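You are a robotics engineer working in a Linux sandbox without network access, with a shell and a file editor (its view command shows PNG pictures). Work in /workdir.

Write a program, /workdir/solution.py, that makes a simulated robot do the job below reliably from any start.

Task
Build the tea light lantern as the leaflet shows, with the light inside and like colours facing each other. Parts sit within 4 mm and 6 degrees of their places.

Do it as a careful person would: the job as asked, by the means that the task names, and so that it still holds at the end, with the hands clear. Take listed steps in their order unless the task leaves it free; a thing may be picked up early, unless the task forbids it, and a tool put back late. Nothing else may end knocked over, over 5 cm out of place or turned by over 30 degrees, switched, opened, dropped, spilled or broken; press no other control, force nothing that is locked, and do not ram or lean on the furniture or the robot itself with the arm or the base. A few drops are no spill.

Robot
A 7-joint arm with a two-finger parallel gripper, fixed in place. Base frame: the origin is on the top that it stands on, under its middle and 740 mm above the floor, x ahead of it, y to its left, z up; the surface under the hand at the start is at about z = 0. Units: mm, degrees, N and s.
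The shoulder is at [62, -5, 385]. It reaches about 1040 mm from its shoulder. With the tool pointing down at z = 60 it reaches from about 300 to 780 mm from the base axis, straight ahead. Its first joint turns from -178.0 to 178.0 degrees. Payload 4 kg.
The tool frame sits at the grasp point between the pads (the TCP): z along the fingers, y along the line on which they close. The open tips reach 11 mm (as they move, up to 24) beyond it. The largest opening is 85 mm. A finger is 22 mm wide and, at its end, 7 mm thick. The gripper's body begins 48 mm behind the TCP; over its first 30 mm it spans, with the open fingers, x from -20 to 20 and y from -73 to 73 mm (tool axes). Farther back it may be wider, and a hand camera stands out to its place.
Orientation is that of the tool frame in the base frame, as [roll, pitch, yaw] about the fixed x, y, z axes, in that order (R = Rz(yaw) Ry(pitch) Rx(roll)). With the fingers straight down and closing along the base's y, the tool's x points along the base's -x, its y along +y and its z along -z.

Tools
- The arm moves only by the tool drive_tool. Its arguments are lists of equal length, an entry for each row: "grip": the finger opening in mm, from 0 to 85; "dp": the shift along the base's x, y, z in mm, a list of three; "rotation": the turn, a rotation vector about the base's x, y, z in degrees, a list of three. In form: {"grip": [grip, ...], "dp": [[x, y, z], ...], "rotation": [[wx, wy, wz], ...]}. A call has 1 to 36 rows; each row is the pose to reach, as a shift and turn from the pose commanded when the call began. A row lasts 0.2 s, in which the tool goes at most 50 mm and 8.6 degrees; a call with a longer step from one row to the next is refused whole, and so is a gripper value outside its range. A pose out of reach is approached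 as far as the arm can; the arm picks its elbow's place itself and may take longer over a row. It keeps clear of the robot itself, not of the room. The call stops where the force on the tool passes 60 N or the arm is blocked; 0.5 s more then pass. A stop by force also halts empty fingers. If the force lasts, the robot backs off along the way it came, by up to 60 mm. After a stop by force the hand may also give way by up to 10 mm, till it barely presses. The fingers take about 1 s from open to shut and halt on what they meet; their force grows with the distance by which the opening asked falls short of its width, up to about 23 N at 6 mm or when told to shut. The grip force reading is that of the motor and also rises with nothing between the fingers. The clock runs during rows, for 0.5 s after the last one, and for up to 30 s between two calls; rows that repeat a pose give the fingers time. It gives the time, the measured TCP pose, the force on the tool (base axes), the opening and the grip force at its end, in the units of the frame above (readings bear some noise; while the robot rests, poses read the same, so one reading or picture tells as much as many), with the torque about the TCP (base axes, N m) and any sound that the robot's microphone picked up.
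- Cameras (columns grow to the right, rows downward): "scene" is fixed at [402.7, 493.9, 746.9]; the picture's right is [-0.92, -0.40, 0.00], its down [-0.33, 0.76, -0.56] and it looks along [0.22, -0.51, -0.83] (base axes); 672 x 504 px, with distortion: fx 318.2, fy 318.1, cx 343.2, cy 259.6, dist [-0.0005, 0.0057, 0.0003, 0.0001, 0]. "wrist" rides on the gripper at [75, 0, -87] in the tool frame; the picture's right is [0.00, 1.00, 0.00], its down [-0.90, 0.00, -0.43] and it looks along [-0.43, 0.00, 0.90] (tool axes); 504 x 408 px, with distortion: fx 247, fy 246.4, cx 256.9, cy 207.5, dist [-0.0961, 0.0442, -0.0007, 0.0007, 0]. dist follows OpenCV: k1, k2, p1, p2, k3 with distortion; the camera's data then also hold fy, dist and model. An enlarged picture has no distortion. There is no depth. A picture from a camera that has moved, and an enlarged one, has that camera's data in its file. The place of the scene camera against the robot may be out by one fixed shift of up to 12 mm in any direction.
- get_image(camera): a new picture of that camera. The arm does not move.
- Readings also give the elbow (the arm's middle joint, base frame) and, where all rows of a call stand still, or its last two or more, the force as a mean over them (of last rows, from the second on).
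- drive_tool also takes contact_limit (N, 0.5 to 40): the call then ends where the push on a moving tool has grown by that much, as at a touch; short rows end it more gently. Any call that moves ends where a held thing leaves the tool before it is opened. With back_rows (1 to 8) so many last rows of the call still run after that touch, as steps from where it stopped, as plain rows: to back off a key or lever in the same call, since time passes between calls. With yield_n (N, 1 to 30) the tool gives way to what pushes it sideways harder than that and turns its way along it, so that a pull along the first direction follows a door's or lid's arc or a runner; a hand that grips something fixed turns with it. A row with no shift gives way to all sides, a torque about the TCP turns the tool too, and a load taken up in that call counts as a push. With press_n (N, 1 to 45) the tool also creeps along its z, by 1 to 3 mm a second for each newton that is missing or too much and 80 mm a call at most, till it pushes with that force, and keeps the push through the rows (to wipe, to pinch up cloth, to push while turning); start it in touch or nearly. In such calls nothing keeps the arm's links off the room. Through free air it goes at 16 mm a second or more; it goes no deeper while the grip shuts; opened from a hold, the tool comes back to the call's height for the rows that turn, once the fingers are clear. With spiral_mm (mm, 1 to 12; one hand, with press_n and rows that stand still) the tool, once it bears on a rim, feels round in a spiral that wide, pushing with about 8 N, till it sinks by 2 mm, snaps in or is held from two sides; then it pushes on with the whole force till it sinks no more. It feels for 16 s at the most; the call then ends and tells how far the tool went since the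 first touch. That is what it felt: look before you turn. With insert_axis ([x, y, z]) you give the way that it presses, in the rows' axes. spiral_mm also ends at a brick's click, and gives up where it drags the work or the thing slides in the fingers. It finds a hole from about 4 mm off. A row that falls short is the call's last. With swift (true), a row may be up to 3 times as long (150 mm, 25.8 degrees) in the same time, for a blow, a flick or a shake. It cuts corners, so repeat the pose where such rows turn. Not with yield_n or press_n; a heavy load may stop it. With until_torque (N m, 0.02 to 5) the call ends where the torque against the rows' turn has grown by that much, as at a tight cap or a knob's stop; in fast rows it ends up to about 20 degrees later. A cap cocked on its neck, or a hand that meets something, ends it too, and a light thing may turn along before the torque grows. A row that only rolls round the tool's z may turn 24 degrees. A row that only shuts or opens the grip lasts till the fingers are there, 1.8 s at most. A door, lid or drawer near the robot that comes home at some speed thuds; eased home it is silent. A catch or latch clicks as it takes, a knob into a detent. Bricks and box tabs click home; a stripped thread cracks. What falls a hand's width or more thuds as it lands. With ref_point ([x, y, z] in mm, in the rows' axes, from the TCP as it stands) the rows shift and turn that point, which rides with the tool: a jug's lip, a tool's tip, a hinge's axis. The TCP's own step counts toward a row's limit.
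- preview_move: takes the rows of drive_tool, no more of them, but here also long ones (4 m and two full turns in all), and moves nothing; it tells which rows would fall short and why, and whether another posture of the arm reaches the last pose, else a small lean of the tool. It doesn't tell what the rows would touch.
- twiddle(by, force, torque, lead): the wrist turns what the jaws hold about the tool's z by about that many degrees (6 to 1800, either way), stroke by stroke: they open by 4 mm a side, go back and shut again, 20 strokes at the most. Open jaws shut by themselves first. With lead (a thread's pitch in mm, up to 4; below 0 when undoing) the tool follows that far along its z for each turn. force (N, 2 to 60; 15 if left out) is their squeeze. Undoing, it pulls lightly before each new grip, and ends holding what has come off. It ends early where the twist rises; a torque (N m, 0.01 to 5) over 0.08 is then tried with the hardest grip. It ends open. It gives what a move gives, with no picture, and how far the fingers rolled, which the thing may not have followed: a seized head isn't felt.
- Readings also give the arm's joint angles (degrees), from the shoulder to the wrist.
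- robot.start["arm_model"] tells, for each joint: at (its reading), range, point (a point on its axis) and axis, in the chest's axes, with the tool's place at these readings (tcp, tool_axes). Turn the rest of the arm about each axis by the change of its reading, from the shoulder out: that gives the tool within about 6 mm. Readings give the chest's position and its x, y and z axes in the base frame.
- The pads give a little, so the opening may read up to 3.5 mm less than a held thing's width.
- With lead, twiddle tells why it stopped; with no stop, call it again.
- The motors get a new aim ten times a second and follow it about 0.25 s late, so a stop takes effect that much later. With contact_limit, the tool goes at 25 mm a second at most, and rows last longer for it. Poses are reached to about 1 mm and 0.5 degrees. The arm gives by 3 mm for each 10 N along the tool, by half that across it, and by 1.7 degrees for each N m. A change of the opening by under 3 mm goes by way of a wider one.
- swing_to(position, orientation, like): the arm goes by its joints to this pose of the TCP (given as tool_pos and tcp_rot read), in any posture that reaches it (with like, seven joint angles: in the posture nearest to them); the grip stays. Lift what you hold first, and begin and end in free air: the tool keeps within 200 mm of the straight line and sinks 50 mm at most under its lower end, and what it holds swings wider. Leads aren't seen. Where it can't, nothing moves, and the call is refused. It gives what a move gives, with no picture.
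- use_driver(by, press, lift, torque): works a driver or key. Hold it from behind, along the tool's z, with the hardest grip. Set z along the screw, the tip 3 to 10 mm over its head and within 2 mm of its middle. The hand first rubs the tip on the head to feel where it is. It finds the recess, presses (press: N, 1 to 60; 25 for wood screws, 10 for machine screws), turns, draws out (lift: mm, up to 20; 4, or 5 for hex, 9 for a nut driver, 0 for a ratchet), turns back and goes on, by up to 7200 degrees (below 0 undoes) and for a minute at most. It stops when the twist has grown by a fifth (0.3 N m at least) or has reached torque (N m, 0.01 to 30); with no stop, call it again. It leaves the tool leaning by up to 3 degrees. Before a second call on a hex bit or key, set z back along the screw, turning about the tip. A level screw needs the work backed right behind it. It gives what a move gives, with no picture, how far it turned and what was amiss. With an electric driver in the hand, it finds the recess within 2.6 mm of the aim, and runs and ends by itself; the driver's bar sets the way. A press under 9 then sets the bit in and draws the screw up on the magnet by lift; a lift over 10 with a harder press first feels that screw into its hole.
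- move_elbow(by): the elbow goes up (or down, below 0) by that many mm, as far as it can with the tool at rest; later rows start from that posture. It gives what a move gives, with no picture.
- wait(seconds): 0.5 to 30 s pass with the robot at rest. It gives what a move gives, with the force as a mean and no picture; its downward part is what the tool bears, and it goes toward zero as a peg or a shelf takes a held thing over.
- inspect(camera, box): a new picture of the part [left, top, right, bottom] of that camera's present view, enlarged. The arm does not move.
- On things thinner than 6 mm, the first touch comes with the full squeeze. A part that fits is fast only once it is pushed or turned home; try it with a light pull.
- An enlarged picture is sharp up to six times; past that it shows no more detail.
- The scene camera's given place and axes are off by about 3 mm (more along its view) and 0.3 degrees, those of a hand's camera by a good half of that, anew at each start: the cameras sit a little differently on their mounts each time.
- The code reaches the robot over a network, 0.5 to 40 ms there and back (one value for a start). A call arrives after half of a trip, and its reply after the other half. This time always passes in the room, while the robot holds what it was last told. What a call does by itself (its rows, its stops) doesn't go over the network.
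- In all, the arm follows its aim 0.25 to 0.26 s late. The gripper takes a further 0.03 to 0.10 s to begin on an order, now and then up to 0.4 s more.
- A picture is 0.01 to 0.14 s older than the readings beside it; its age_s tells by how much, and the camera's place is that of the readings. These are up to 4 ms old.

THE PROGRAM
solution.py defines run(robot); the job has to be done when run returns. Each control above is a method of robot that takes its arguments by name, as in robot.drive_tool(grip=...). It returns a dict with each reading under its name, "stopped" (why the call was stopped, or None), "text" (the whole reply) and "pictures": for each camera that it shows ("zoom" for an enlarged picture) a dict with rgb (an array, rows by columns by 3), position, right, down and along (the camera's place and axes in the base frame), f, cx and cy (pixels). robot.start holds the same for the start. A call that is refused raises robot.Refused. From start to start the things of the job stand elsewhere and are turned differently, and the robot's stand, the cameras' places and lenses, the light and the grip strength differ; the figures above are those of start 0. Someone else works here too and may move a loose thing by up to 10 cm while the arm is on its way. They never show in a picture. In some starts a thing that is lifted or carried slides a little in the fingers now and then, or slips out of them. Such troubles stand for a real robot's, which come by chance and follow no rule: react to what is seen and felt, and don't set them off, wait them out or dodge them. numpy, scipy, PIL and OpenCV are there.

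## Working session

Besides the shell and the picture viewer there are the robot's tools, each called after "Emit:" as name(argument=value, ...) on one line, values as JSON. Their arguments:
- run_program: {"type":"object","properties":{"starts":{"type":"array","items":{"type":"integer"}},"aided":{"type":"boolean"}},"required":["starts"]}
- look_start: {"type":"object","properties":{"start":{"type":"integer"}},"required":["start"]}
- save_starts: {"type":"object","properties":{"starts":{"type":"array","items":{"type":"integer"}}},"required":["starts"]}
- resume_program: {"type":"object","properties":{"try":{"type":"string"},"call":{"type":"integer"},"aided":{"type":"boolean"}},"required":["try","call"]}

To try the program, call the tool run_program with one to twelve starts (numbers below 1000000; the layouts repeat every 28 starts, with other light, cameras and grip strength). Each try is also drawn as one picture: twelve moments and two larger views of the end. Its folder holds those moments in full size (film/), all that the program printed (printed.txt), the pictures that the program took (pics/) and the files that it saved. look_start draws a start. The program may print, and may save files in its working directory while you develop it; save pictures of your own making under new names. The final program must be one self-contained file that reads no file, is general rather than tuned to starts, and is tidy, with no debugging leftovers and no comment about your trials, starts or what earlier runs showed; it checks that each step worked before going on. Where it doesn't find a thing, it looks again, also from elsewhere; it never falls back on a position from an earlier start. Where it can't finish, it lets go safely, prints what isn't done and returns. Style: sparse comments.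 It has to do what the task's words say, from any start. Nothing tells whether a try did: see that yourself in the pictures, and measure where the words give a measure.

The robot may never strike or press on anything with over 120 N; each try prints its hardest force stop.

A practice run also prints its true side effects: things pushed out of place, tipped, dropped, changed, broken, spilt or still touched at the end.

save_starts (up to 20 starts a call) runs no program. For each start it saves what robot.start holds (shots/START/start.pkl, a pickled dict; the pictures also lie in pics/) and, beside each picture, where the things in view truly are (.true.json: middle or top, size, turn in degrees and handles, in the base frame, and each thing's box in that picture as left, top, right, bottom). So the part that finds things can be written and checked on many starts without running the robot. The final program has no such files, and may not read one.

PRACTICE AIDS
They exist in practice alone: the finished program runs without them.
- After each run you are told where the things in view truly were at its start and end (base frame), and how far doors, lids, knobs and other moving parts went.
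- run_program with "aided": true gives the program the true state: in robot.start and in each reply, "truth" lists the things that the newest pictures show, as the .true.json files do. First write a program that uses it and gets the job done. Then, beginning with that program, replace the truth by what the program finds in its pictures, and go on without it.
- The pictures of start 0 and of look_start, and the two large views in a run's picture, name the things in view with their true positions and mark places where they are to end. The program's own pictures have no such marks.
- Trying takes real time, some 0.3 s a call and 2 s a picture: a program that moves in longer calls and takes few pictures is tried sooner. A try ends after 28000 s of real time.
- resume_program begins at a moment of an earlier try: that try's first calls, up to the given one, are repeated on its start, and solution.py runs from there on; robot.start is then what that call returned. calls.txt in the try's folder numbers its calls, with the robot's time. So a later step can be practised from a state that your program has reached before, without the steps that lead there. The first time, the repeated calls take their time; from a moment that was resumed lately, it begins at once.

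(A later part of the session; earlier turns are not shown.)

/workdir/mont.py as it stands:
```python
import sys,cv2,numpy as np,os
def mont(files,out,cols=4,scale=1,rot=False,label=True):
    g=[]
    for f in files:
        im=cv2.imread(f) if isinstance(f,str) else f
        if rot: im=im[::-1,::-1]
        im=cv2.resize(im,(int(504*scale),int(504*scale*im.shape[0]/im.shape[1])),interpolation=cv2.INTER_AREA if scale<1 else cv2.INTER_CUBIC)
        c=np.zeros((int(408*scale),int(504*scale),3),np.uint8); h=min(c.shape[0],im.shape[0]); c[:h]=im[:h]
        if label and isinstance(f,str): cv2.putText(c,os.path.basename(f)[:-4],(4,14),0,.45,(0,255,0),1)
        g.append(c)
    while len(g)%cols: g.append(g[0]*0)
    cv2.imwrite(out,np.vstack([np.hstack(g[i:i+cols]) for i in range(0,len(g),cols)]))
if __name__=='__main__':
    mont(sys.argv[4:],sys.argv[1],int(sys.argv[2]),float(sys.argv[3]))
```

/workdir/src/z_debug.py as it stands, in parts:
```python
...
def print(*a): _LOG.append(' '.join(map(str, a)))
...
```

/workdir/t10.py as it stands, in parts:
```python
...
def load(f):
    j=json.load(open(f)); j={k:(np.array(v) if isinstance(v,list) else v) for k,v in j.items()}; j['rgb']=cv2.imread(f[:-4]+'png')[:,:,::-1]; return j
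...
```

Emit:
run_program(starts=[1,2,3,4,5,6,10,11], aided=true)

```text
start 1: the program ran to its end; ended at 507 s after 399 calls; force stops 0; side effects: none; picture: runs/013_start1/film.png
truly, at the start (base frame, mm): battery tea light middle [764.0, 170.0, 27.0], turned -100.0 degrees; grooved lantern post middle [675.0, 215.0, 70.0], turned 0.0 degrees; grooved lantern post middle [728.0, 215.0, 70.0], turned 0.0 degrees; grooved lantern post middle [781.0, 215.0, 70.0], turned 0.0 degrees; grooved lantern post middle [834.0, 215.0, 70.0], turned 0.0 degrees; red window panel middle [425.0, 220.0, 58.0], turned -90.0 degrees; blue window panel middle [375.0, 220.0, 58.0], turned -90.0 degrees; red window panel middle [325.0, 220.0, 58.0], turned -90.0 degrees; blue window panel middle [275.0, 220.0, 58.0], turned -90.0 degrees; stepped lantern roof middle [365.0, 85.0, 33.0], turned -180.0 degrees; lantern leaflet middle [625.0, -112.0, 133.0], turned 178.0 degrees; marble lantern plinth middle [550.0, 185.0, 23.0], turned -180.0 degrees; black project board middle [550.0, 160.0, 15.0], turned -180.0 degrees
truly, at the end (base frame, mm): grooved lantern post middle [508.0, 227.0, 74.0], turned -90.0 degrees; grooved lantern post middle [592.0, 227.0, 74.0], turned 179.0 degrees; grooved lantern post middle [509.0, 143.0, 74.0], turned 0.0 degrees; grooved lantern post middle [593.0, 143.0, 74.0], turned 90.0 degrees; red window panel middle [551.0, 226.0, 82.0], turned -180.0 degrees; stepped lantern roof middle [550.0, 185.0, 149.0], turned -180.0 degrees; marble lantern plinth middle [550.0, 185.0, 23.0], turned -180.0 degrees; black project board middle [550.0, 160.0, 15.0], turned 180.0 degrees; lantern leaflet middle [625.0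, -112.0, 133.0], turned 178.0 degrees
The lantern is built. FALSE: lower/tea light carry/tea light

start 2: the program ran to its end; ended at 379 s after 290 calls; force stops 0; side effects: none; picture: runs/013_start2/film.png
truly, at the start (base frame, mm): battery tea light middle [551.0, 286.0, 27.0], turned 102.0 degrees; grooved lantern post middle [625.0, 215.0, 70.0], turned 0.0 degrees; grooved lantern post middle [678.0, 215.0, 70.0], turned 0.0 degrees; grooved lantern post middle [731.0, 215.0, 70.0], turned 0.0 degrees; grooved lantern post middle [784.0, 215.0, 70.0], turned 0.0 degrees; red window panel middle [375.0, 220.0, 58.0], turned -90.0 degrees; blue window panel middle [325.0, 220.0, 58.0], turned -90.0 degrees; red window panel middle [275.0, 220.0, 58.0], turned -90.0 degrees; blue window panel middle [225.0, 220.0, 58.0], turned -90.0 degrees; stepped lantern roof middle [252.0, 68.0, 33.0], turned -168.0 degrees; lantern leaflet middle [500.0, -110.0, 133.0], turned 180.0 degrees; marble lantern plinth middle [500.0, 185.0, 23.0], turned -180.0 degrees; black project board middle [500.0, 160.0, 15.0], turned -180.0 degrees
truly, at the end (base frame, mm): grooved lantern post middle [459.0, 226.0, 74.0], turned -89.0 degrees; grooved lantern post middle [543.0, 226.0, 74.0], turned -180.0 degrees; grooved lantern post middle [459.0, 142.0, 74.0], turned -1.0 degrees; grooved lantern post middle [543.0, 142.0, 74.0], turned 90.0 degrees; blue window panel middle [543.0, 183.0, 82.0], turned -90.0 degrees; red window panel middle [500.0, 227.0, 82.0], turned 180.0 degrees; blue window panel middle [459.0, 184.0, 82.0], turned -90.0 degrees; stepped lantern roof middle [501.0, 184.0, 149.0], turned -180.0 degrees; marble lantern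 plinth middle [501.0, 184.0, 23.0], turned -180.0 degrees; black project board middle [500.0, 160.0, 15.0], turned -180.0 degrees; lantern leaflet middle [500.0, -110.0, 133.0], turned 180.0 degrees
The lantern is built. FALSE:

start 3: the program ran to its end; ended at 382 s after 336 calls; force stops 0; side effects: none; picture: runs/013_start3/film.png
truly, at the start (base frame, mm): battery tea light middle [737.0, 265.0, 27.0], turned -170.0 degrees; grooved lantern post middle [625.0, 215.0, 70.0], turned 0.0 degrees; grooved lantern post middle [678.0, 215.0, 70.0], turned 0.0 degrees; grooved lantern post middle [731.0, 215.0, 70.0], turned 0.0 degrees; grooved lantern post middle [784.0, 215.0, 70.0], turned 0.0 degrees; red window panel middle [375.0, 220.0, 58.0], turned -90.0 degrees; blue window panel middle [325.0, 220.0, 58.0], turned -90.0 degrees; red window panel middle [275.0, 220.0, 58.0], turned -90.0 degrees; blue window panel middle [225.0, 220.0, 58.0], turned -90.0 degrees; stepped lantern roof middle [321.0, 98.0, 33.0], turned -171.0 degrees
truly, at the end (base frame, mm): battery tea light middle [501.0, 186.0, 51.0], turned -35.0 degrees; grooved lantern post middle [458.0, 227.0, 74.0], turned -90.0 degrees; grooved lantern post middle [542.0, 227.0, 74.0], turned 179.0 degrees; grooved lantern post middle [458.0, 143.0, 74.0], turned 0.0 degrees; grooved lantern post middle [542.0, 143.0, 74.0], turned 90.0 degrees; red window panel middle [499.0, 143.0, 82.0], turned 180.0 degrees; blue window panel middle [451.0, 305.0, 11.0], turned 20.0 degrees; red window panel middle [500.0, 227.0, 82.0], turned -180.0 degrees; blue window panel middle [225.0, 220.0, 58.0], turned -90.0 degrees; stepped lantern roof middle [321.0,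 98.0, 33.0], turned -170.0 degrees; marble lantern plinth middle [500.0, 185.0, 23.0], turned 180.0 degrees; black project board middle [500.0, 160.0, 15.0], turned -180.0 degrees; lantern leaflet middle [525.0, -112.0, 133.0], turned 179.0 degrees
Stopped: the blue panel was not found. Not in place: blue panel, blue panel, roof. FALSE: carry/blue panel

start 4: the program ran to its end; ended at 364 s after 272 calls; force stops 0; side effects: none; picture: runs/013_start4/film.png
truly, at the start (base frame, mm): battery tea light middle [767.0, 83.0, 27.0], turned 171.0 degrees; grooved lantern post middle [675.0, 215.0, 70.0], turned 0.0 degrees; grooved lantern post middle [728.0, 215.0, 70.0], turned 0.0 degrees; grooved lantern post middle [781.0, 215.0, 70.0], turned 0.0 degrees; grooved lantern post middle [834.0, 215.0, 70.0], turned 0.0 degrees; red window panel middle [425.0, 220.0, 58.0], turned -90.0 degrees; blue window panel middle [375.0, 220.0, 58.0], turned -90.0 degrees; red window panel middle [325.0, 220.0, 58.0], turned -90.0 degrees; blue window panel middle [275.0, 220.0, 58.0], turned -90.0 degrees; stepped lantern roof middle [365.0, 85.0, 33.0], turned -180.0 degrees; lantern leaflet middle [535.0, -108.0, 133.0], turned -180.0 degrees; marble lantern plinth middle [550.0, 185.0, 23.0], turned -180.0 degrees; black project board middle [550.0, 160.0, 15.0], turned -180.0 degrees
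truly, at the end (base frame, mm): grooved lantern post middle [508.0, 227.0, 74.0], turned -90.0 degrees; grooved lantern post middle [592.0, 226.0, 74.0], turned 180.0 degrees; grooved lantern post middle [508.0, 142.0, 74.0], turned 0.0 degrees; grooved lantern post middle [592.0, 142.0, 74.0], turned 90.0 degrees; red window panel middle [551.0, 226.0, 82.0], turned 180.0 degrees; blue window panel middle [509.0, 185.0, 82.0], turned -90.0 degrees; stepped lantern roof middle [550.0, 185.0, 149.0], turned -180.0 degrees; marble lantern plinth middle [551.0, 184.0, 23.0], turned 180.0 degrees; black project board middle [550.0, 160.0, 15.0], turned -180.0 degrees; lantern leaflet middle [535.0, -108.0, 133.0], turned -180.0 degrees
The lantern is built. FALSE:

start 5: the program ran to its end; ended at 369 s after 283 calls; force stops 0; side effects: none; picture: runs/013_start5/film.png
truly, at the start (base frame, mm): battery tea light middle [172.0, -704.0, 27.0], turned -4.0 degrees; grooved lantern post middle [265.0, -625.0, 70.0], turned -90.0 degrees; grooved lantern post middle [265.0, -678.0, 70.0], turned -90.0 degrees; grooved lantern post middle [265.0, -731.0, 70.0], turned -90.0 degrees; grooved lantern post middle [265.0, -784.0, 70.0], turned -90.0 degrees; red window panel middle [270.0, -375.0, 58.0], turned 180.0 degrees; blue window panel middle [270.0, -325.0, 58.0], turned 180.0 degrees; red window panel middle [270.0, -275.0, 58.0], turned 180.0 degrees; blue window panel middle [270.0, -225.0, 58.0], turned 180.0 degrees; stepped lantern roof middle [142.0, -264.0, 33.0], turned -94.0 degrees; black project board middle [210.0, -500.0, 15.0], turned 90.0 degrees; marble lantern plinth middle [235.0, -500.0, 23.0], turned 90.0 degrees
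truly, at the end (base frame, mm): grooved lantern post middle [276.0, -458.0, 74.0], turned -179.0 degrees; grooved lantern post middle [277.0, -542.0, 74.0], turned 90.0 degrees; grooved lantern post middle [192.0, -542.0, 74.0], turned 0.0 degrees; red window panel middle [277.0, -499.0, 82.0], turned 90.0 degrees; stepped lantern roof middle [235.0, -498.0, 149.0], turned -90.0 degrees; marble lantern plinth middle [234.0, -500.0, 23.0], turned 90.0 degrees; black project board middle [210.0, -500.0, 15.0], turned 90.0 degrees; lantern leaflet middle [-53.0, -479.0, 133.0], turned 93.0 degrees
The lantern is built. FALSE:

start 6: the program ran to its end; ended at 376 s after 292 calls; force stops 0; side effects: none; picture: runs/013_start6/film.png
truly, at the start (base frame, mm): battery tea light middle [700.0, 276.0, 27.0], turned 78.0 degrees; grooved lantern post middle [675.0, 215.0, 70.0], turned 0.0 degrees; grooved lantern post middle [728.0, 215.0, 70.0], turned 0.0 degrees; grooved lantern post middle [781.0, 215.0, 70.0], turned 0.0 degrees; grooved lantern post middle [834.0, 215.0, 70.0], turned 0.0 degrees; red window panel middle [425.0, 220.0, 58.0], turned -90.0 degrees; blue window panel middle [375.0, 220.0, 58.0], turned -90.0 degrees; red window panel middle [325.0, 220.0, 58.0], turned -90.0 degrees; blue window panel middle [275.0, 220.0, 58.0], turned -90.0 degrees; stepped lantern roof middle [406.0, 74.0, 33.0], turned -95.0 degrees; marble lantern plinth middle [550.0, 185.0, 23.0], turned -180.0 degrees; black project board middle [550.0, 160.0, 15.0], turned -180.0 degrees
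truly, at the end (base frame, mm): grooved lantern post middle [509.0, 227.0, 74.0], turned -90.0 degrees; grooved lantern post middle [592.0, 227.0, 74.0], turned 179.0 degrees; grooved lantern post middle [509.0, 143.0, 74.0], turned -1.0 degrees; red window panel middle [550.0, 227.0, 82.0], turned -180.0 degrees; blue window panel middle [509.0, 185.0, 82.0], turned -90.0 degrees; stepped lantern roof middle [550.0, 185.0, 149.0], turned -90.0 degrees; marble lantern plinth middle [551.0, 185.0, 23.0], turned -180.0 degrees; black project board middle [550.0, 160.0, 15.0], turned -180.0 degrees; lantern leaflet middle [413.0, -117.0, 133.0], turned 180.0 degrees
The lantern is built. FALSE:

start 10: the program ran to its end; ended at 366 s after 282 calls; force stops 0; side effects: none; picture: runs/013_start10/film.png
truly, at the start (base frame, mm): battery tea light middle [463.0, 86.0, 27.0], turned 88.0 degrees; grooved lantern post middle [675.0, 215.0, 70.0], turned 0.0 degrees; grooved lantern post middle [728.0, 215.0, 70.0], turned 0.0 degrees; grooved lantern post middle [781.0, 215.0, 70.0], turned 0.0 degrees; grooved lantern post middle [834.0, 215.0, 70.0], turned 0.0 degrees; red window panel middle [425.0, 220.0, 58.0], turned -90.0 degrees; blue window panel middle [375.0, 220.0, 58.0], turned -90.0 degrees; red window panel middle [325.0, 220.0, 58.0], turned -90.0 degrees; blue window panel middle [275.0, 220.0, 58.0], turned -90.0 degrees; stepped lantern roof middle [365.0, 85.0, 33.0], turned -180.0 degrees
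truly, at the end (base frame, mm): grooved lantern post middle [508.0, 228.0, 74.0], turned -91.0 degrees; grooved lantern post middle [592.0, 228.0, 74.0], turned -180.0 degrees; grooved lantern post middle [508.0, 144.0, 74.0], turned 0.0 degrees; grooved lantern post middle [592.0, 144.0, 74.0], turned 91.0 degrees; red window panel middle [551.0, 228.0, 82.0], turned -180.0 degrees; blue window panel middle [507.0, 185.0, 82.0], turned -90.0 degrees; stepped lantern roof middle [551.0, 186.0, 149.0], turned -180.0 degrees; marble lantern plinth middle [550.0, 186.0, 23.0], turned -180.0 degrees; black project board middle [550.0, 160.0, 15.0], turned 180.0 degrees; lantern leaflet middle [552.0, -93.0, 133.0], turned -180.0 degrees
The lantern is built. FALSE:

start 11: the program ran to its end; ended at 367 s after 284 calls; force stops 0; side effects: none; picture: runs/013_start11/film.png
truly, at the start (base frame, mm): battery tea light middle [515.0, 88.0, 27.0], turned 109.0 degrees; grooved lantern post middle [675.0, 215.0, 70.0], turned 0.0 degrees; grooved lantern post middle [728.0, 215.0, 70.0], turned 0.0 degrees; grooved lantern post middle [781.0, 215.0, 70.0], turned 0.0 degrees; grooved lantern post middle [834.0, 215.0, 70.0], turned 0.0 degrees; red window panel middle [425.0, 220.0, 58.0], turned -90.0 degrees; blue window panel middle [375.0, 220.0, 58.0], turned -90.0 degrees; red window panel middle [325.0, 220.0, 58.0], turned -90.0 degrees; blue window panel middle [275.0, 220.0, 58.0], turned -90.0 degrees; stepped lantern roof middle [314.0, 76.0, 33.0], turned -111.0 degrees; marble lantern plinth middle [550.0, 185.0, 23.0], turned -180.0 degrees; black project board middle [550.0, 160.0, 15.0], turned -180.0 degrees
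truly, at the end (base frame, mm): grooved lantern post middle [509.0, 227.0, 74.0], turned -90.0 degrees; grooved lantern post middle [592.0, 226.0, 74.0], turned 180.0 degrees; grooved lantern post middle [509.0, 143.0, 74.0], turned 0.0 degrees; grooved lantern post middle [592.0, 143.0, 74.0], turned 90.0 degrees; red window panel middle [551.0, 226.0, 82.0], turned 180.0 degrees; blue window panel middle [509.0, 184.0, 82.0], turned -90.0 degrees; stepped lantern roof middle [550.0, 185.0, 149.0], turned -89.0 degrees; marble lantern plinth middle [551.0, 185.0, 23.0], turned 180.0 degrees; black project board middle [550.0, 160.0, 15.0], turned -180.0 degrees; lantern leaflet middle [550.0, -110.0, 133.0], turned 180.0 degrees
The lantern is built. FALSE:
```

```bash
cd /workdir; grep -n "FALSE" -B25 -A8 runs/013_start3/log.txt | cut -c1-230; echo ------; grep -n "FALSE lower" -B70 -A3 runs/013_start1/log.txt | cut -c1-200
```

```text
254-  @49 290.5 red gauge<lower q 0.98 [500.   142.32  82.22] yaw -0.3 tilt 0.2 moved [ 0.24 -0.28  0.21] ERR [ 1.   -0.68  1.22] 180.0 0
255-    292.4 grip [498.07 141.61 109.65] err [0.93 1.19 1.95] F [-0.17, 0.01, 0.1] g 20.9  [ 26  44  12 104 -16  33  -4] el [330 125 686]  
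256-    293.8 follow [498.07 141.61 189.65] err [ 1.63 -0.21  0.25] F [0.7, -0.9, 0.8] g 20.9  [ 28  36  15 102 -13  44  -7] el [281 110 726]  
257-# seated red panel 293.8
258-  @50 293.8 plinth see_plinth<seated q 0.85 [500.47 184.88  23.13] yaw -0.1 tilt 0.0 moved [0.34 0.37 0.  ] ERR [ 0.47 -0.12  0.13] 180.0 0
259-  @51 293.8 red see<seated q 1.00 [499.51 142.4   83.3 ] yaw -0.2 tilt 0.5 moved [-0.88 -0.48  1.67] ERR [ 0.51 -0.6   1.3 ] 180.0 0
260-# fit blue panel 293.8
261-# approach blue panel 293.8
262-    297.4 travel [325.38 219.7  172.  ] err [ 1.42 -1.    1.  ] F [-0.1, 0.7, 0.4] g 25.0  [ 32  28 -10 124  10  29  40] el [234  97 758]  
263-  @52 297.4 blue see<approach q 0.94 [325.37 218.76  57.26] yaw 90.1 tilt 0.3 moved [-0.01 -0.94 -0.24] ERR [ 0.37 -1.24 -0.74] -90.0 0
264-    299.9 follow [324.04 219.37 135.77] err [ 2.06  1.13 -0.67] F [-0.4, -0.2, -0.2] g 25.0 5 [ 33  34  -9 125  12  23  40] el [257 119 733]  
265-    300.8 follow [323.65 218.1  136.75] err [ 1.95  1.2  -0.75] F [-0.7, 0.0, -0.2] g 25.0 5 [ 33  33  -8 126  12  22  39] el [257 120 739]  
266-    301.7 follow [323.58 217.53 137.21] err [ 1.32 -0.13 -0.41] F [-0.1, 0.0, -0.3] g 25.0 5 [ 33  33  -8 126  12  22  39] el [256 120 739]  
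267-    302.6 follow [323.93 218.12 137.2 ] err [ 0.47  0.18 -1.4 ] F [0.0, 0.3, 0.3] g 25.0 5 [ 32  33  -9 126  12  22  40] el [260 121 736]  
268-    303.5 follow [324.56 218.16 137.77] err [0.94 0.34 0.33] F [-0.1, -0.3, 0.3] g 25.0 5 [ 33  33  -8 126  12  22  39] el [254 119 737]  
269-    306.3 follow [324.5  218.39  89.77] err [0.9  0.71 0.93] F [0.1, 0.9, 0.8] g 25.0 5 [ 35  40  -5 126  14  13  37] el [285 154 706]  
270-  @53 306.3 blue see<approach q 0.98 [325.21 219.2   57.57] yaw 90.0 tilt 0.3 moved [-0.15  0.44  0.31] ERR [ 0.21 -0.8  -0.43] -90.0 0
271-    307.5 follow [324.4  218.36  86.14] err [1.1  0.94 0.66] F [-0.7, 0.3, 0.5] g 25.0 5 [ 36  41  -5 127  14  12  37] el [288 157 701]  
272-# grasp [325.3  219.06  87.07  90.04   0.18  -0.27] [542.46 184.8  111.14  89.9   -0.    -0.  ]
273-# take blue panel 307.5
274-    308.8 grip [324.4  218.36  86.14] err [1.2  0.84 0.76] F [-0.16, -0.35, 0.19] g 5.4  [ 35  41  -6 126  14  13  38] el [291 154 698]  
275-    310.5 follow [324.4  218.36 131.14] err [0.6  0.54 1.86] F [-0.6, -0.5, 0.9] g 5.4  [ 34  34  -7 126   9  21  42] el [256 128 734]  
276-  @54 310.5 blue gauge<take q 0.99 [325.38 219.45 104.22] yaw 89.9 tilt 0.5 moved [0.58 0.5  0.55] ERR [0.38 0.45 0.22] -90.0 0
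277-# carry 310.5
278-    313.9 travel [543.  183.2 238.3] err [0. 0. 0.] F [-0.2, 0.9, 0.1] g 0.0  [15 38 -9 86  7 57 64] el [309  59 718] STOP stopped in row 11: the held thing left the tool; the command ['heard: thud']
279:# FALSE carry/blue panel
280-# put_back 313.9
281-    315.2 grip [543.  183.2 238.3] err [ 0.   0.  -0.1] F [-0.11, -0.03, 0.06] g 20.5  [15 38 -9 86  7 57 64] el [309  59 718]  
282-    316.5 follow [543.  183.2 318.3] err [ 0.6  2.8 -0.3] F [0.2, 0.0, 0.2] g 20.5  [ 15  33 -10  78   6  69  65] el [286  54 741]  
283-# approach blue panel 316.5
284-    318.7 travel [325.3  219.06 172.07] err [-0.6  -0.76  0.63] F [0.6, -0.5, 0.0] g 25.0  [ 31  28 -10 124  10  29  41] el [230  96 760]  
285-  @55 318.7 blue see<approach q 0.32 [325.78 220.16  57.67] yaw 90.1 tilt 1.0 moved [0.57 0.96 0.1 ] ERR [100.78   0.16  -0.33] -90.0 0
286-# search blue panel 318.7
287-    320.3 travel [325.06 219.43 260.  ] err [-0.46 -2.53  0.5 ] F [-0.3, -0.1, -1.3] g 25.0  [ 28  17 -14 118   6  46  45] el [171  52 790]  
------
79-    107.6 follow [552.77 188.49  63.6 ] err [-0.37  0.01  0.  ] F [0.2, -0.2, 0.7] g 37.3 7 [27 70  4 56  5 78 18] el [415 176 530] STOP stopped in row 4: the force on the tool changed by as much a
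80-  @17 107.6 tea light gauge<lower q 0.79 [549.88 185.5   54.92] yaw 135.2 tilt 4.6 moved [ 0.01 -0.06 -0.12] ERR [-0.12 -0.5   1.92] 35.0 0
81-    109.4 follow [552.77 188.49  57.96] err [-0.17  0.01  5.54] F [-3.2, -1.8, 9.9] g 37.3 10 [27 70  4 56  5 78 18] el [415 176 530]  
82-  @18 109.4 tea light gauge<lower q 0.71 [550.14 185.57  54.97] yaw 135.3 tilt 4.5 moved [0.08 0.07 0.14] ERR [ 0.14 -0.43  1.97] 35.0 0
83-    111.4 follow [552.77 188.49  52.27] err [-0.07  0.11 11.13] F [-7.6, -2.8, 21.7] g 37.3 14 [27 70  4 56  5 78 18] el [415 174 527]  
84-  @19 111.4 tea light gauge<lower q 0.73 [549.95 185.4   54.92] yaw 135.3 tilt 4.9 moved [-0.27 -0.27  0.05] ERR [-0.05 -0.6   1.92] 35.0 1
85-    112.9 follow [552.77 188.49  59.62] err [-0.17  0.11  3.88] F [-2.9, -1.2, 7.7] g 37.3  [27 70  4 56  5 78 18] el [415 174 529]  
86-  @20 112.9 tea light gauge<lower q 0.77 [549.94 185.57  54.99] yaw 135.2 tilt 4.8 moved [ 0.09  0.16 -0.02] ERR [-0.06 -0.43  1.99] 35.0 0
87-    114.3 follow [551.35 188.77  66.29] err [-0.05 -0.07  0.41] F [0.5, 0.2, 0.1] g 37.3 5 [26 66  3 64  5 70 18] el [408 164 557]  
88-    115.3 follow [550.93 188.69  69.74] err [-0.43 -0.39  0.36] F [-0.1, -0.3, -0.2] g 37.3 5 [26 65  3 64  5 70 18] el [408 162 561]  
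89-    116.2 follow [551.17 188.88  69.78] err [-0.67 -0.58  0.12] F [0.2, 0.5, 0.6] g 37.3 5 [26 65  3 64  5 70 18] el [406 164 562]  
90-    117.1 follow [551.4  189.07  69.93] err [-0.9  -0.77 -0.03] F [0.2, 0.3, -1.0] g 37.3 5 [26 65  3 64  5 70 18] el [405 166 558]  
91-    118.0 follow [551.63 189.27  70.09] err [-1.13 -0.97 -0.19] F [0.1, 0.3, -1.0] g 37.3 5 [26 65  3 64  5 70 18] el [405 166 558]  
92-    118.9 follow [551.86 189.46  70.24] err [-0.36 -1.16 -0.14] F [0.3, -0.3, 0.1] g 37.3 5 [26 66  3 64  5 70 18] el [404 164 557]  
93-    119.9 follow [551.49 189.65  70.28] err [-0.09 -0.35 -0.28] F [0.2, 0.0, 0.2] g 37.3 5 [26 66  3 64  5 70 18] el [404 165 557]  
94-    121.4 follow [551.49 189.65  66.8 ] err [-0.29 -0.15  0.  ] F [0.3, -0.9, 0.6] g 37.3 4 [26 66  3 64  5 70 18] el [406 162 558] STOP stopped in row 5: the force on the tool changed by as much a
95-  @21 121.4 tea light gauge<lower q 0.53 [553.45 190.81  62.67] yaw 134.8 tilt 0.7 moved [4.37 3.83 4.68] ERR [4.45 3.81 6.67] 35.0 5
96-    123.4 follow [551.49 189.65  66.6 ] err [ 0.01 -0.35  0.  ] F [-0.2, -0.6, 0.1] g 37.3 7 [26 66  3 64  5 70 18] el [410 166 557] STOP stopped in row 4: the force on the tool changed by as much 
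97-  @22 123.4 tea light gauge<lower q 0.61 [554.05 190.93  62.75] yaw 134.8 tilt 0.9 moved [4.67 4.15 4.97] ERR [4.05 3.93 6.75] 35.0 4
98-    125.0 follow [551.49 189.65  66.18] err [ 0.01 -0.35  0.52] F [0.2, -0.2, -0.1] g 37.3  [26 66  3 64  5 70 18] el [410 166 557]  
99-  @23 125.0 tea light gauge<lower q 0.79 [553.45 190.59  60.74] yaw 134.8 tilt 9.0 moved [-0.6  -0.34 -2.12] ERR [4.45 3.59 4.74] 35.0 4
100-    126.6 follow [548.58 182.29  66.41] err [-0.68  0.21  0.69] F [0.1, -0.5, -0.6] g 37.3 5 [23 60  1 77  4 54 20] el [394 138 597]  
101-    127.6 follow [548.97 181.92  66.28] err [-0.07 -0.02  0.72] F [-1.1, 1.0, 1.2] g 37.3 5 [23 60  1 77  4 55 20] el [394 138 597]  
102-    128.9 follow [548.97 181.92  65.3 ] err [0.13 0.18 0.  ] F [0.4, 1.1, 0.4] g 37.3 4 [23 60  1 77  4 54 20] el [399 136 597] STOP stopped in row 4: the force on the tool changed by as much a 
103-  @24 128.9 tea light gauge<lower q 0.70 [550.68 183.04  58.47] yaw 134.9 tilt 2.9 moved [-0.94 -1.03 -1.28] ERR [2.68 2.04 3.47] 34.0 13
104-    130.7 follow [548.97 181.92  65.3 ] err [0.13 0.18 0.  ] F [-0.2, -0.2, 0.8] g 37.3 7 [23 60  1 77  4 55 20] el [396 138 597] STOP stopped in row 4: the force on the tool changed by as much a 
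105-  @25 130.7 tea light gauge<lower q 0.73 [550.17 182.55  57.67] yaw 134.9 tilt 5.0 moved [-0.52 -0.48 -0.8 ] ERR [2.17 1.55 2.67] 34.0 13
106-    132.1 follow [548.97 181.92  69.9 ] err [-0.17  0.08 -0.3 ] F [0.3, 1.2, 1.3] g 37.3  [23 59  1 77  4 55 20] el [397 135 601]  
107-  @26 132.1 tea light gauge<lower q 0.69 [548.81 181.39  59.94] yaw 134.9 tilt 13.6 moved [-1.07 -1.08 -2.03] ERR [0.81 0.39 0.94] 34.0 13
108-    133.8 follow [549.4  187.25  70.9 ] err [-0.5   0.25 -1.  ] F [-0.1, 0.6, -0.2] g 37.3 5 [27 69  3 58  6 77 18] el [409 176 537]  
109-    135.3 follow [549.4  187.25  67.1 ] err [-0.6   0.15  0.  ] F [-0.7, -0.3, 0.3] g 37.3 4 [27 69  3 58  6 77 17] el [414 176 533] STOP stopped in row 5: the force on the tool changed by as much
110-  @27 135.3 tea light gauge<lower q 0.83 [547.12 185.08  57.86] yaw 135.3 tilt 0.2 moved [-0.19 -0.01  0.04] ERR [1.12 0.08 0.86] 35.0 0
111-    137.2 follow [549.4  187.25  67.1 ] err [-0.8   0.15  0.  ] F [0.0, 0.0, 0.3] g 37.3 7 [27 69  3 58  6 77 17] el [414 176 533] STOP stopped in row 4: the force on the tool changed by as much a
112-  @28 137.2 tea light gauge<lower q 0.81 [546.82 185.05  57.81] yaw 135.3 tilt 0.2 moved [-0.1  -0.04 -0.05] ERR [0.82 0.05 0.81] 35.0 0
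113-    138.6 follow [549.4  187.25  71.63] err [-0.4   0.35 -0.43] F [-0.1, 0.3, 0.5] g 37.3  [27 69  3 58  6 77 17] el [412 174 539]  
114-  @29 138.6 tea light gauge<lower q 0.83 [546.95 184.85  61.88] yaw 135.3 tilt 0.2 moved [-0.27 -0.39 -0.03] ERR [ 0.95 -0.15  0.88] 35.0 0
115-    140.0 follow [554.71 187.37  71.08] err [-1.11  0.13 -1.18] F [0.8, -0.1, 0.0] g 37.3 5 [27 70  3 55  6 79 18] el [415 175 528]  
116-    140.9 follow [555.07 187.48  71.54] err [-0.27  0.22 -0.14] F [0.1, -0.1, -0.6] g 37.3 5 [27 69  3 56  6 78 17] el [417 176 532]  
117-    141.9 follow [554.83 187.5   71.08] err [-0.83 -0.3  -0.68] F [-0.8, 0.2, 0.1] g 37.3 5 [27 70  3 55  6 79 18] el [415 173 528]  
118-    142.8 follow [554.95 187.8   71.24] err [-0.75 -0.4  -0.84] F [-0.5, 0.5, -0.2] g 37.3 5 [27 69  3 56  6 78 18] el [413 170 532]  
119-    144.4 follow [554.95 187.8   66.  ] err [-1.15 -0.6   0.  ] F [-1.0, -1.1, -0.8] g 37.3 4 [27 70  3 56  6 78 18] el [416 174 532] STOP stopped in row 6: the force on the tool changed by as muc
120-  @30 144.4 tea light gauge<lower q 0.78 [552.39 185.5   57.67] yaw 135.1 tilt 1.0 moved [0.7  0.99 0.99] ERR [1.39 0.5  1.67] 35.0 0
121-    146.3 follow [554.95 187.8   65.6 ] err [-1.05 -0.4   0.  ] F [0.9, -0.5, 0.2] g 37.3 7 [27 70  3 56  6 78 18] el [417 174 529] STOP stopped in row 4: the force on the tool changed by as much 
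122-  @31 146.3 tea light gauge<lower q 0.84 [553.2  186.22  57.7 ] yaw 135.2 tilt 1.1 moved [0.69 0.52 0.43] ERR [2.2  1.22 2.7 ] 35.0 0
123-    147.6 follow [554.95 187.8   70.23] err [-0.35 -0.4  -0.13] F [-0.4, 0.2, -0.9] g 37.3  [27 70  3 56  6 79 18] el [414 168 532]  
124-  @32 147.6 tea light gauge<lower q 0.78 [552.68 184.84  60.97] yaw 135.2 tilt 0.3 moved [-1.21 -1.37 -1.23] ERR [ 0.68 -0.16  0.97] 35.0 0
125-    149.0 follow [552.21 190.25  70.59] err [-0.51 -0.95 -0.49] F [-0.2, 0.8, 0.1] g 37.3 5 [27 69  3 56  6 78 18] el [412 175 532]  
126-    149.9 follow [552.29 190.63  70.79] err [-0.59 -1.33  0.31] F [0.3, 0.2, -0.5] g 37.3 5 [27 69  3 56  6 79 17] el [412 177 532]  
127-    150.8 follow [552.37 190.94  70.41] err [-0.77 -0.44 -0.41] F [-0.5, -0.7, -0.6] g 37.3 5 [27 70  3 56  6 79 17] el [411 173 530]  
128-    151.7 follow [552.52 190.51  70.69] err [-0.92 -0.31  0.71] F [0.0, -0.3, -0.6] g 37.3 5 [27 69  3 57  6 78 17] el [413 174 535]  
129-    152.7 follow [552.76 190.3   70.11] err [-0.56 -0.5  -0.11] F [-0.5, -0.2, -0.9] g 37.3 5 [27 70  3 56  6 79 18] el [416 175 529]  
130-    153.9 follow [552.76 190.3   67.1 ] err [-0.36 -0.5   0.  ] F [-0.3, 0.2, 0.4] g 37.3 4 [27 70  3 55  6 79 18] el [415 171 528] STOP stopped in row 3: the force on the tool changed by as much 
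131-  @33 153.9 tea light gauge<lower q 0.78 [550.5  187.29  58.  ] yaw 135.0 tilt 0.3 moved [0.08 0.07 0.01] ERR [0.5  0.29 1.  ] 35.0 1
132-    155.6 follow [552.76 190.3   67.1 ] err [-0.36 -0.5   0.  ] F [-0.5, -0.1, 1.3] g 37.3 7 [27 70  3 55  6 79 18] el [415 173 526] STOP stopped in row 4: the force on the tool changed by as much
133-  @34 155.6 tea light gauge<lower q 0.78 [550.44 187.28  57.98] yaw 135.0 tilt 0.3 moved [-0.06 -0.01 -0.02] ERR [0.44 0.28 0.98] 35.0 1
134-    156.9 follow [552.76 190.3   71.46] err [-0.46 -0.4  -0.16] F [-0.1, -0.6, -0.2] g 37.3  [27 70  3 56  6 79 18] el [413 175 530]  
135-  @35 156.9 tea light gauge<lower q 0.78 [550.18 187.21  61.95] yaw 135.0 tilt 0.4 moved [-0.16 -0.17 -0.23] ERR [0.18 0.21 0.95] 35.0 1
136-    158.3 follow [552.45 185.82  70.86] err [-0.75 -1.02  0.34] F [-0.4, -0.5, -1.8] g 37.3 5 [27 69  3 57  6 78 18] el [413 172 539]  
137-    159.2 follow [552.58 186.18  70.57] err [-0.08 -0.28  0.33] F [0.2, 0.0, -0.5] g 37.3 5 [27 69  3 57  6 78 18] el [412 171 535]  
138-    160.1 follow [552.25 185.86  70.45] err [-0.65  0.24  0.35] F [0.1, -0.3, 0.2] g 37.3 5 [27 69  3 57  6 78 18] el [414 174 536]  
139-    161.1 follow [552.44 185.44  70.4 ] err [-0.84  0.66  0.3 ] F [0.4, -0.3, 0.3] g 37.3 5 [27 69  3 57  6 78 18] el [414 174 536]  
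140-    162.0 follow [552.64 185.01  70.41] err [-0.94 -0.11  0.29] F [0.1, -0.9, 0.2] g 37.3 5 [27 69  3 57  6 78 18] el [414 172 537]  
141-    162.9 follow [552.79 185.29  70.41] err [-1.09 -0.29  0.29] F [0.3, 0.2, -0.3] g 37.3 5 [27 69  3 57  6 78 18] el [414 172 537]  
142-    163.8 follow [552.94 185.51  70.42] err [-0.64 -0.81  0.08] F [0.3, -0.2, -0.6] g 37.3 5 [27 69  3 57  6 78 18] el [416 170 533]  
143-    166.1 follow [552.94 185.51  63.6 ] err [-0.14  0.69  0.  ] F [0.0, 0.4, 0.3] g 37.3 4 [27 70  3 56  6 77 18] el [418 174 531] STOP stopped in row 9: the force on the tool changed by as much a
144-  @36 166.1 tea light gauge<lower q 0.83 [552.73 185.79  56.4 ] yaw 134.9 tilt 2.2 moved [1.97 2.26 2.17] ERR [2.73 1.79 3.4 ] 35.0 0
145-    167.9 follow [552.94 185.51  63.6 ] err [-0.24  0.69  0.  ] F [-0.8, 0.2, 0.2] g 37.3 7 [27 70  3 56  6 77 18] el [416 176 532] STOP stopped in row 4: the force on the tool changed by as much 
146-  @37 167.9 tea light gauge<lower q 0.80 [552.85 185.85  56.54] yaw 134.9 tilt 2.2 moved [0.22 0.06 0.14] ERR [2.85 1.85 3.54] 35.0 0
147-    169.2 follow [552.94 185.51  69.39] err [-0.24  0.79 -0.59] F [0.5, 0.3, -0.9] g 37.3  [27 69  3 57  6 78 18] el [417 175 533]  
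148-  @38 169.2 tea light gauge<lower q 0.84 [550.66 184.03  59.76] yaw 135.0 tilt 0.3 moved [-2.2  -1.91 -1.98] ERR [0.66 0.03 0.76] 35.0 0
149:# FALSE lower/tea light
150-# FALSE carry/tea light
151-# put_back 169.2
152-# carry 169.2
```

View /workdir/runs/013_start3/film.png

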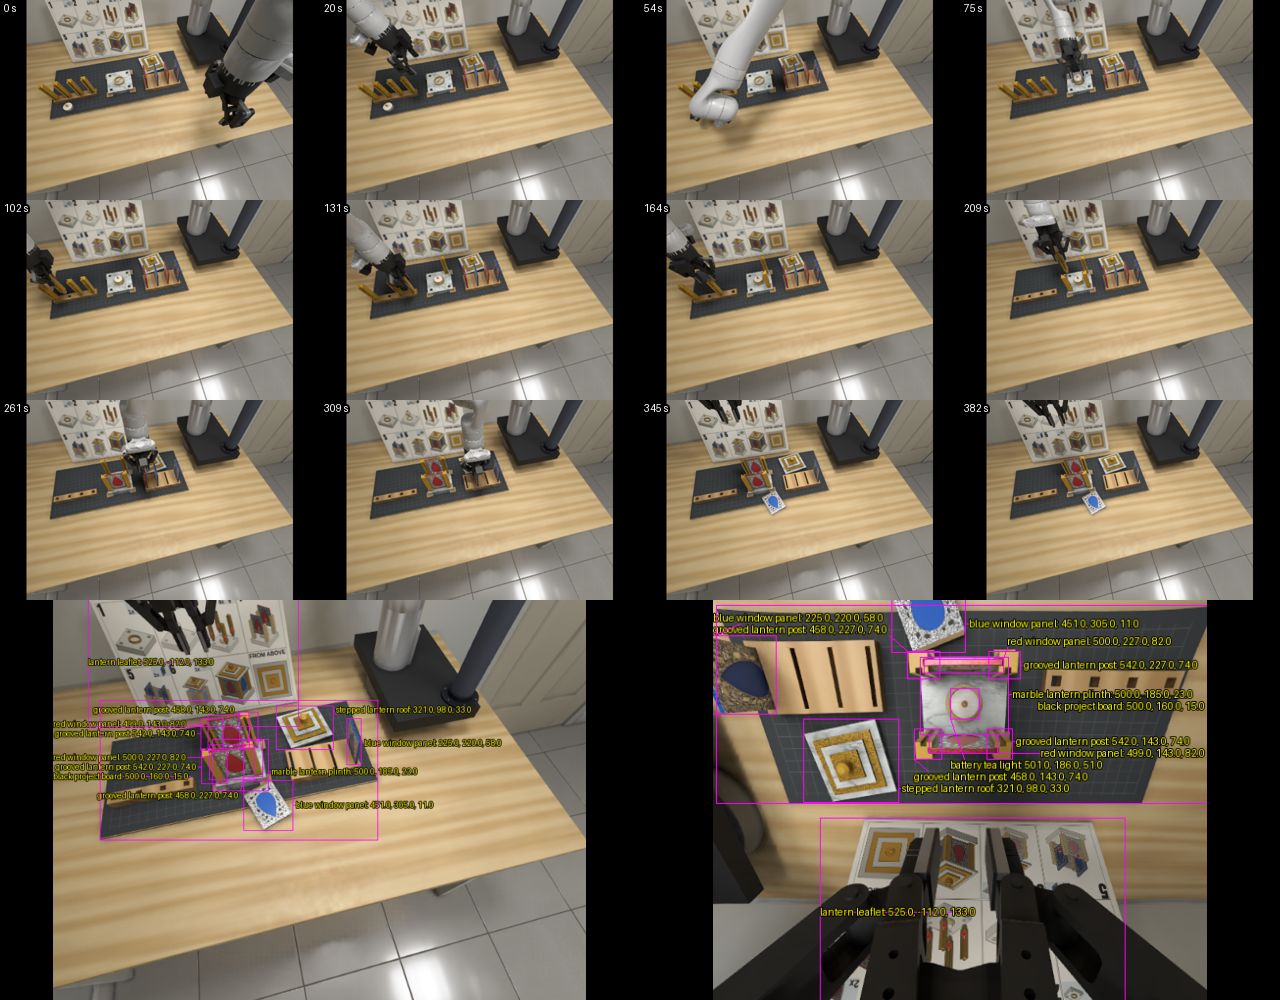

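```bash
cd /workdir; sed -n 55,80p runs/013_start1/log.txt | cut -c1-200; ls runs/013_start3 runs/013_start3/pics | tail -30; ls runs/013_start3/film; cat dev.py; python -c "import mujoco" ; pip list 2>/dev/null | head -40; ls shots/0/pics; python - <<'E'
import json,glob
f=glob.glob('shots/0/pics/*scene*.true.json')[0]
d=json.load(open(f)); print(json.dumps(d)[:1800])
E
```

```text
    83.2 follow [551.29 187.46  70.23] err [0.51 0.24 0.07] F [0.0, -0.6, 0.3] g 37.3 5 [27 69  4 56  5 78 18] el [415 176 530]  
    84.2 follow [551.4  187.33  70.29] err [ 0.3   0.47 -0.19] F [0.7, -0.3, -0.5] g 37.3 5 [28 70  4 56  5 79 18] el [410 177 535]  
    86.2 follow [551.4  187.33  63.5 ] err [-0.1   0.47  0.  ] F [0.3, -0.6, 1.3] g 37.3 4 [28 70  4 56  5 78 18] el [412 181 528] STOP stopped in row 8: the force on the tool changed by as much a 
  @10 86.2 tea light gauge<lower q 0.81 [550.19 185.67  55.36] yaw 135.2 tilt 2.6 moved [0.95 0.35 0.91] ERR [1.19 0.67 2.36] 35.0 1
    88.2 follow [551.4  187.33  63.4 ] err [0.   0.37 0.  ] F [-0.1, -0.5, 0.2] g 37.3 7 [27 70  4 56  5 78 18] el [412 178 530] STOP stopped in row 4: the force on the tool changed by as much a 
  @11 88.2 tea light gauge<lower q 0.86 [550.64 185.74  55.5 ] yaw 135.4 tilt 2.7 moved [0.38 0.14 0.25] ERR [1.64 0.74 2.5 ] 35.0 1
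    89.6 follow [551.4  187.33  70.22] err [ 0.3  -0.93 -0.32] F [0.5, 0.4, 1.2] g 37.3  [27 70  4 56  5 79 18] el [410 175 533]  
  @12 89.6 tea light gauge<lower q 0.85 [549.85 184.05  60.68] yaw 135.3 tilt 0.2 moved [-1.09 -0.39 -1.32] ERR [0.85 0.05 0.68] 35.0 1
    91.1 follow [550.73 187.16  70.63] err [-0.13 -1.06  0.17] F [0.0, 0.6, -0.9] g 37.3 5 [27 69  4 57  5 78 17] el [412 173 535]  
    93.2 follow [550.73 187.16  63.4 ] err [ 0.47 -0.16  0.  ] F [-0.7, 0.7, 1.3] g 37.3 4 [27 70  4 57  5 78 17] el [415 176 532] STOP stopped in row 8: the force on the tool changed by as much a 
  @13 93.2 tea light gauge<lower q 0.82 [551.04 186.16  56.12] yaw 134.8 tilt 2.0 moved [1.64 1.48 1.95] ERR [2.04 2.16 3.12] 35.0 0
    95.2 follow [550.73 187.16  63.4 ] err [ 0.57 -0.16  0.  ] F [-1.1, -0.8, 0.6] g 37.3 7 [27 70  4 57  5 77 17] el [415 176 532] STOP stopped in row 4: the force on the tool changed by as much a 
  @14 95.2 tea light gauge<lower q 0.81 [551.39 186.36  56.4 ] yaw 134.8 tilt 2.1 moved [0.25 0.2  0.28] ERR [2.39 2.36 3.4 ] 35.0 0
    96.7 follow [550.73 187.16  69.33] err [0.27 0.14 0.67] F [0.2, -0.4, -0.6] g 37.3  [27 69  4 57  5 78 17] el [410 176 533]  
  @15 96.7 tea light gauge<lower q 0.88 [549.15 184.97  60.69] yaw 134.9 tilt 0.3 moved [-1.94 -1.69 -2.3 ] ERR [ 1.15 -0.03  0.69] 35.0 0
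    98.2 follow [551.96 187.84  69.71] err [-0.26 -0.34  0.09] F [-0.8, 1.2, 0.1] g 37.3 5 [27 70  4 56  5 79 18] el [414 173 531]  
    99.2 follow [552.75 188.43  70.21] err [-0.15  0.57  0.49] F [-0.5, -0.2, -0.2] g 37.3 5 [27 70  4 55  5 79 18] el [415 175 528]  
    100.1 follow [553.03 188.15  70.17] err [ 0.67 -0.15  0.23] F [-0.2, -0.4, -0.1] g 37.3 5 [27 70  4 55  5 79 18] el [415 173 530]  
    101.0 follow [552.54 188.39  70.32] err [ 0.16 -0.59  1.28] F [0.1, 0.1, -0.7] g 37.3 5 [27 69  4 56  5 78 17] el [412 177 536]  
    101.9 follow [552.74 188.78  69.74] err [-0.34 -0.28  0.36] F [-0.9, 0.4, -0.8] g 37.3 5 [27 70  4 55  5 79 18] el [414 176 530]  
    102.8 follow [553.14 188.79  70.06] err [ 0.36  0.11 -0.26] F [0.2, 0.3, -0.4] g 37.3 5 [27 70  4 55  5 79 18] el [414 175 528]  
    103.8 follow [552.77 188.49  70.56] err [0.53 0.71 0.04] F [0.2, -0.6, 0.5] g 37.3 5 [27 69  4 56  5 78 18] el [413 174 532]  
    105.8 follow [552.77 188.49  63.6 ] err [-0.27  0.01  0.  ] F [-0.2, 0.2, 1.2] g 37.3 4 [27 70  4 56  5 78 18] el [415 176 530] STOP stopped in row 7: the force on the tool changed by as much a 
  @16 105.8 tea light gauge<lower q 0.78 [549.97 185.57  55.04] yaw 135.2 tilt 4.5 moved [-0.65 -0.64  0.75] ERR [-0.03 -0.43  2.04] 35.0 0
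    107.6 follow [552.77 188.49  63.6 ] err [-0.37  0.01  0.  ] F [0.2, -0.2, 0.7] g 37.3 7 [27 70  4 56  5 78 18] el [415 176 530] STOP stopped in row 4: the force on the tool changed by as much a 
  @17 107.6 tea light gauge<lower q 0.79 [549.88 185.5   54.92] yaw 135.2 tilt 4.6 moved [ 0.01 -0.06 -0.12] ERR [-0.12 -0.5   1.92] 35.0 0
348_wrist.json
348_wrist.png
349_zoom.json
349_zoom.png
351_wrist.json
351_wrist.png
352_zoom.json
352_zoom.png
353_scene.json
353_scene.png
355_wrist.json
355_wrist.png
356_zoom.json
356_zoom.png
358_wrist.json
358_wrist.png
359_zoom.json
359_zoom.png
361_wrist.json
361_wrist.png
362_zoom.json
362_zoom.png
364_wrist.json
364_wrist.png
365_zoom.json
365_zoom.png
367_wrist.json
367_wrist.png
368_zoom.json
368_zoom.png
00_0s.png
01_20s.png
02_54s.png
03_75s.png
04_102s.png
05_131s.png
06_164s.png
07_209s.png
08_261s.png
09_309s.png
10_345s.png
11_382s.png
import pickle,sys,time,os,glob
for f in ('a_base','b_arm','b_shapes','c_vision','d_find'):
    if os.path.exists(f'/workdir/src/{f}.py'): exec(compile(open(f'/workdir/src/{f}.py').read(),f'src/{f}.py','exec'))
from mont import mont
np.set_printoptions(precision=2,suppress=True,linewidth=220)
def recs(run): return pickle.load(open(f'/workdir/runs/{run}/rec.pkl','rb'))
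def hand(r): return [(r['T'],b) for b in finger_boxes(r['gap'])+[(-20,10,-45,45,-90,-52)]]
def overlay(view,shape,T,k=2,others=(),text='',crop=False):
    im=cv2.resize(view.lens['rgb'][:,:,::-1],None,fx=k,fy=k,interpolation=cv2.INTER_CUBIC)
    im=(255*(im/255.)**.7).astype(np.uint8)
    rows,out,ol=view.edges(shape,T,others)
    uv=(view.project(apply(T,rows[:,:3]))+.5)*k-.5
    for p,o in zip(uv,ol): cv2.circle(im,tuple((p*16).astype(int)),20,(0,255,0) if o else (255,255,0),-1,cv2.LINE_AA,4)
    cv2.putText(im,text,(4,24),0,.7,(255,255,255),2)
    return im
def d6(A,B):
    D=inv(A)@B; return np.r_[D[:3,3],rotvec(D)]
def calib(R):
    V=[View(r['pic'],screens=hand(r)) for r in R if r['tag']=='plinth']; K=R[0]['K']
    sig=np.array([5,5,1.5,.15,.15,2, 2,2,2,.3,.3,.3])
    d,e,f=refine(V,PLINTH,K,K,sig,np.zeros(12),reaches=(4,3,2,1,.5,.3,.3))
    return V,K@nudge(d[:6]),d[6:],e,f
000_scene.json
000_scene.png
000_scene.true.json
000_wrist.json
000_wrist.png
000_wrist.true.json
{"time_s": 0.0, "things": [{"name": "battery tea light", "centre": [124.0, 325.0, 19.0], "size": [38.0, 38.0, 38.0], "yaw": -51.0, "tilt": 0, "foot_top_z": [0.0, 38.0], "box": [494, 432, 516, 454]}, {"name": "grooved lantern post", "centre": [375.0, 235.0, 70.0], "size": [18.0, 18.0, 117.0], "yaw": -180.0, "tilt": 0, "foot_top_z": [11.0, 128.0], "box": [395, 329, 413, 355]}, {"name": "grooved lantern post", "centre": [322.0, 235.0, 70.0], "size": [18.0, 18.0, 117.0], "yaw": -180.0, "tilt": 0, "foot_top_z": [11.0, 128.0], "box": [418, 339, 439, 364]}, {"name": "grooved lantern post", "centre": [269.0, 235.0, 70.0], "size": [18.0, 18.0, 117.0], "yaw": -180.0, "tilt": 0, "foot_top_z": [11.0, 128.0], "box": [441, 350, 465, 374]}, {"name": "grooved lantern post", "centre": [216.0, 235.0, 70.0], "size":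 [18.0, 18.0, 117.0], "yaw": -180.0, "tilt": 0, "foot_top_z": [11.0, 128.0], "box": [465, 360, 493, 384]}, {"name": "red window panel", "centre": [625.0, 230.0, 58.0], "size": [74.0, 5.0, 99.0], "yaw": 90.0, "tilt": 0, "foot_top_z": [8.0, 107.0], "box": [292, 280, 312, 322]}, {"name": "blue window panel", "centre": [675.0, 230.0, 58.0], "size": [74.0, 5.0, 99.0], "yaw": 90.0, "tilt": 0, "foot_top_z": [8.0, 107.0], "box": [272, 274, 294, 314]}, {"name": "red window panel", "centre": [725.0, 230.0, 58.0], "size": [74.0, 5.0, 99.0], "yaw": 90.0, "tilt": 0, "foot_top_z": [8.0, 107.0], "box": [253, 266, 277, 307]}, {"name": "blue window panel", "centre": [775.0, 230.0, 58.0], "size": [74.0, 5.0, 99.0], "yaw": 90.0, "tilt": 0, "foot_top_z": [8.0, 107.0], "box": [235, 260, 261, 299]}, {"name": "stepped lantern roof", "centre": [755.0, 369.0, 33.0], "size": [116.0, 116.0, 50.0], "yaw": -56.0, "tilt": 0, "foot_top_z": [8.0, 58.0], "box": [201, 313, 254, 369]}]}
```

```bash
cd /workdir; cat mont.py; ls runs/013_start3/pics | grep wrist.png | tail -12; python - <<'E'
import cv2,glob,numpy as np
fs=sorted(glob.glob('runs/013_start3/pics/*wrist.png'))[-9:]
im=[cv2.imread(f) for f in fs]
cv2.imwrite('v/a.png',np.vstack([np.hstack(im[i:i+3]) for i in (0,3,6)]))
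E
```

```text
import sys,cv2,numpy as np,os
def mont(files,out,cols=4,scale=1,rot=False,label=True):
    g=[]
    for f in files:
        im=cv2.imread(f) if isinstance(f,str) else f
        if rot: im=im[::-1,::-1]
        im=cv2.resize(im,(int(504*scale),int(504*scale*im.shape[0]/im.shape[1])),interpolation=cv2.INTER_AREA if scale<1 else cv2.INTER_CUBIC)
        c=np.zeros((int(408*scale),int(504*scale),3),np.uint8); h=min(c.shape[0],im.shape[0]); c[:h]=im[:h]
        if label and isinstance(f,str): cv2.putText(c,os.path.basename(f)[:-4],(4,14),0,.45,(0,255,0),1)
        g.append(c)
    while len(g)%cols: g.append(g[0]*0)
    cv2.imwrite(out,np.vstack([np.hstack(g[i:i+cols]) for i in range(0,len(g),cols)]))
if __name__=='__main__':
    mont(sys.argv[4:],sys.argv[1],int(sys.argv[2]),float(sys.argv[3]))
327_wrist.png
331_wrist.png
336_wrist.png
339_wrist.png
343_wrist.png
348_wrist.png
351_wrist.png
355_wrist.png
358_wrist.png
361_wrist.png
364_wrist.png
367_wrist.png
```

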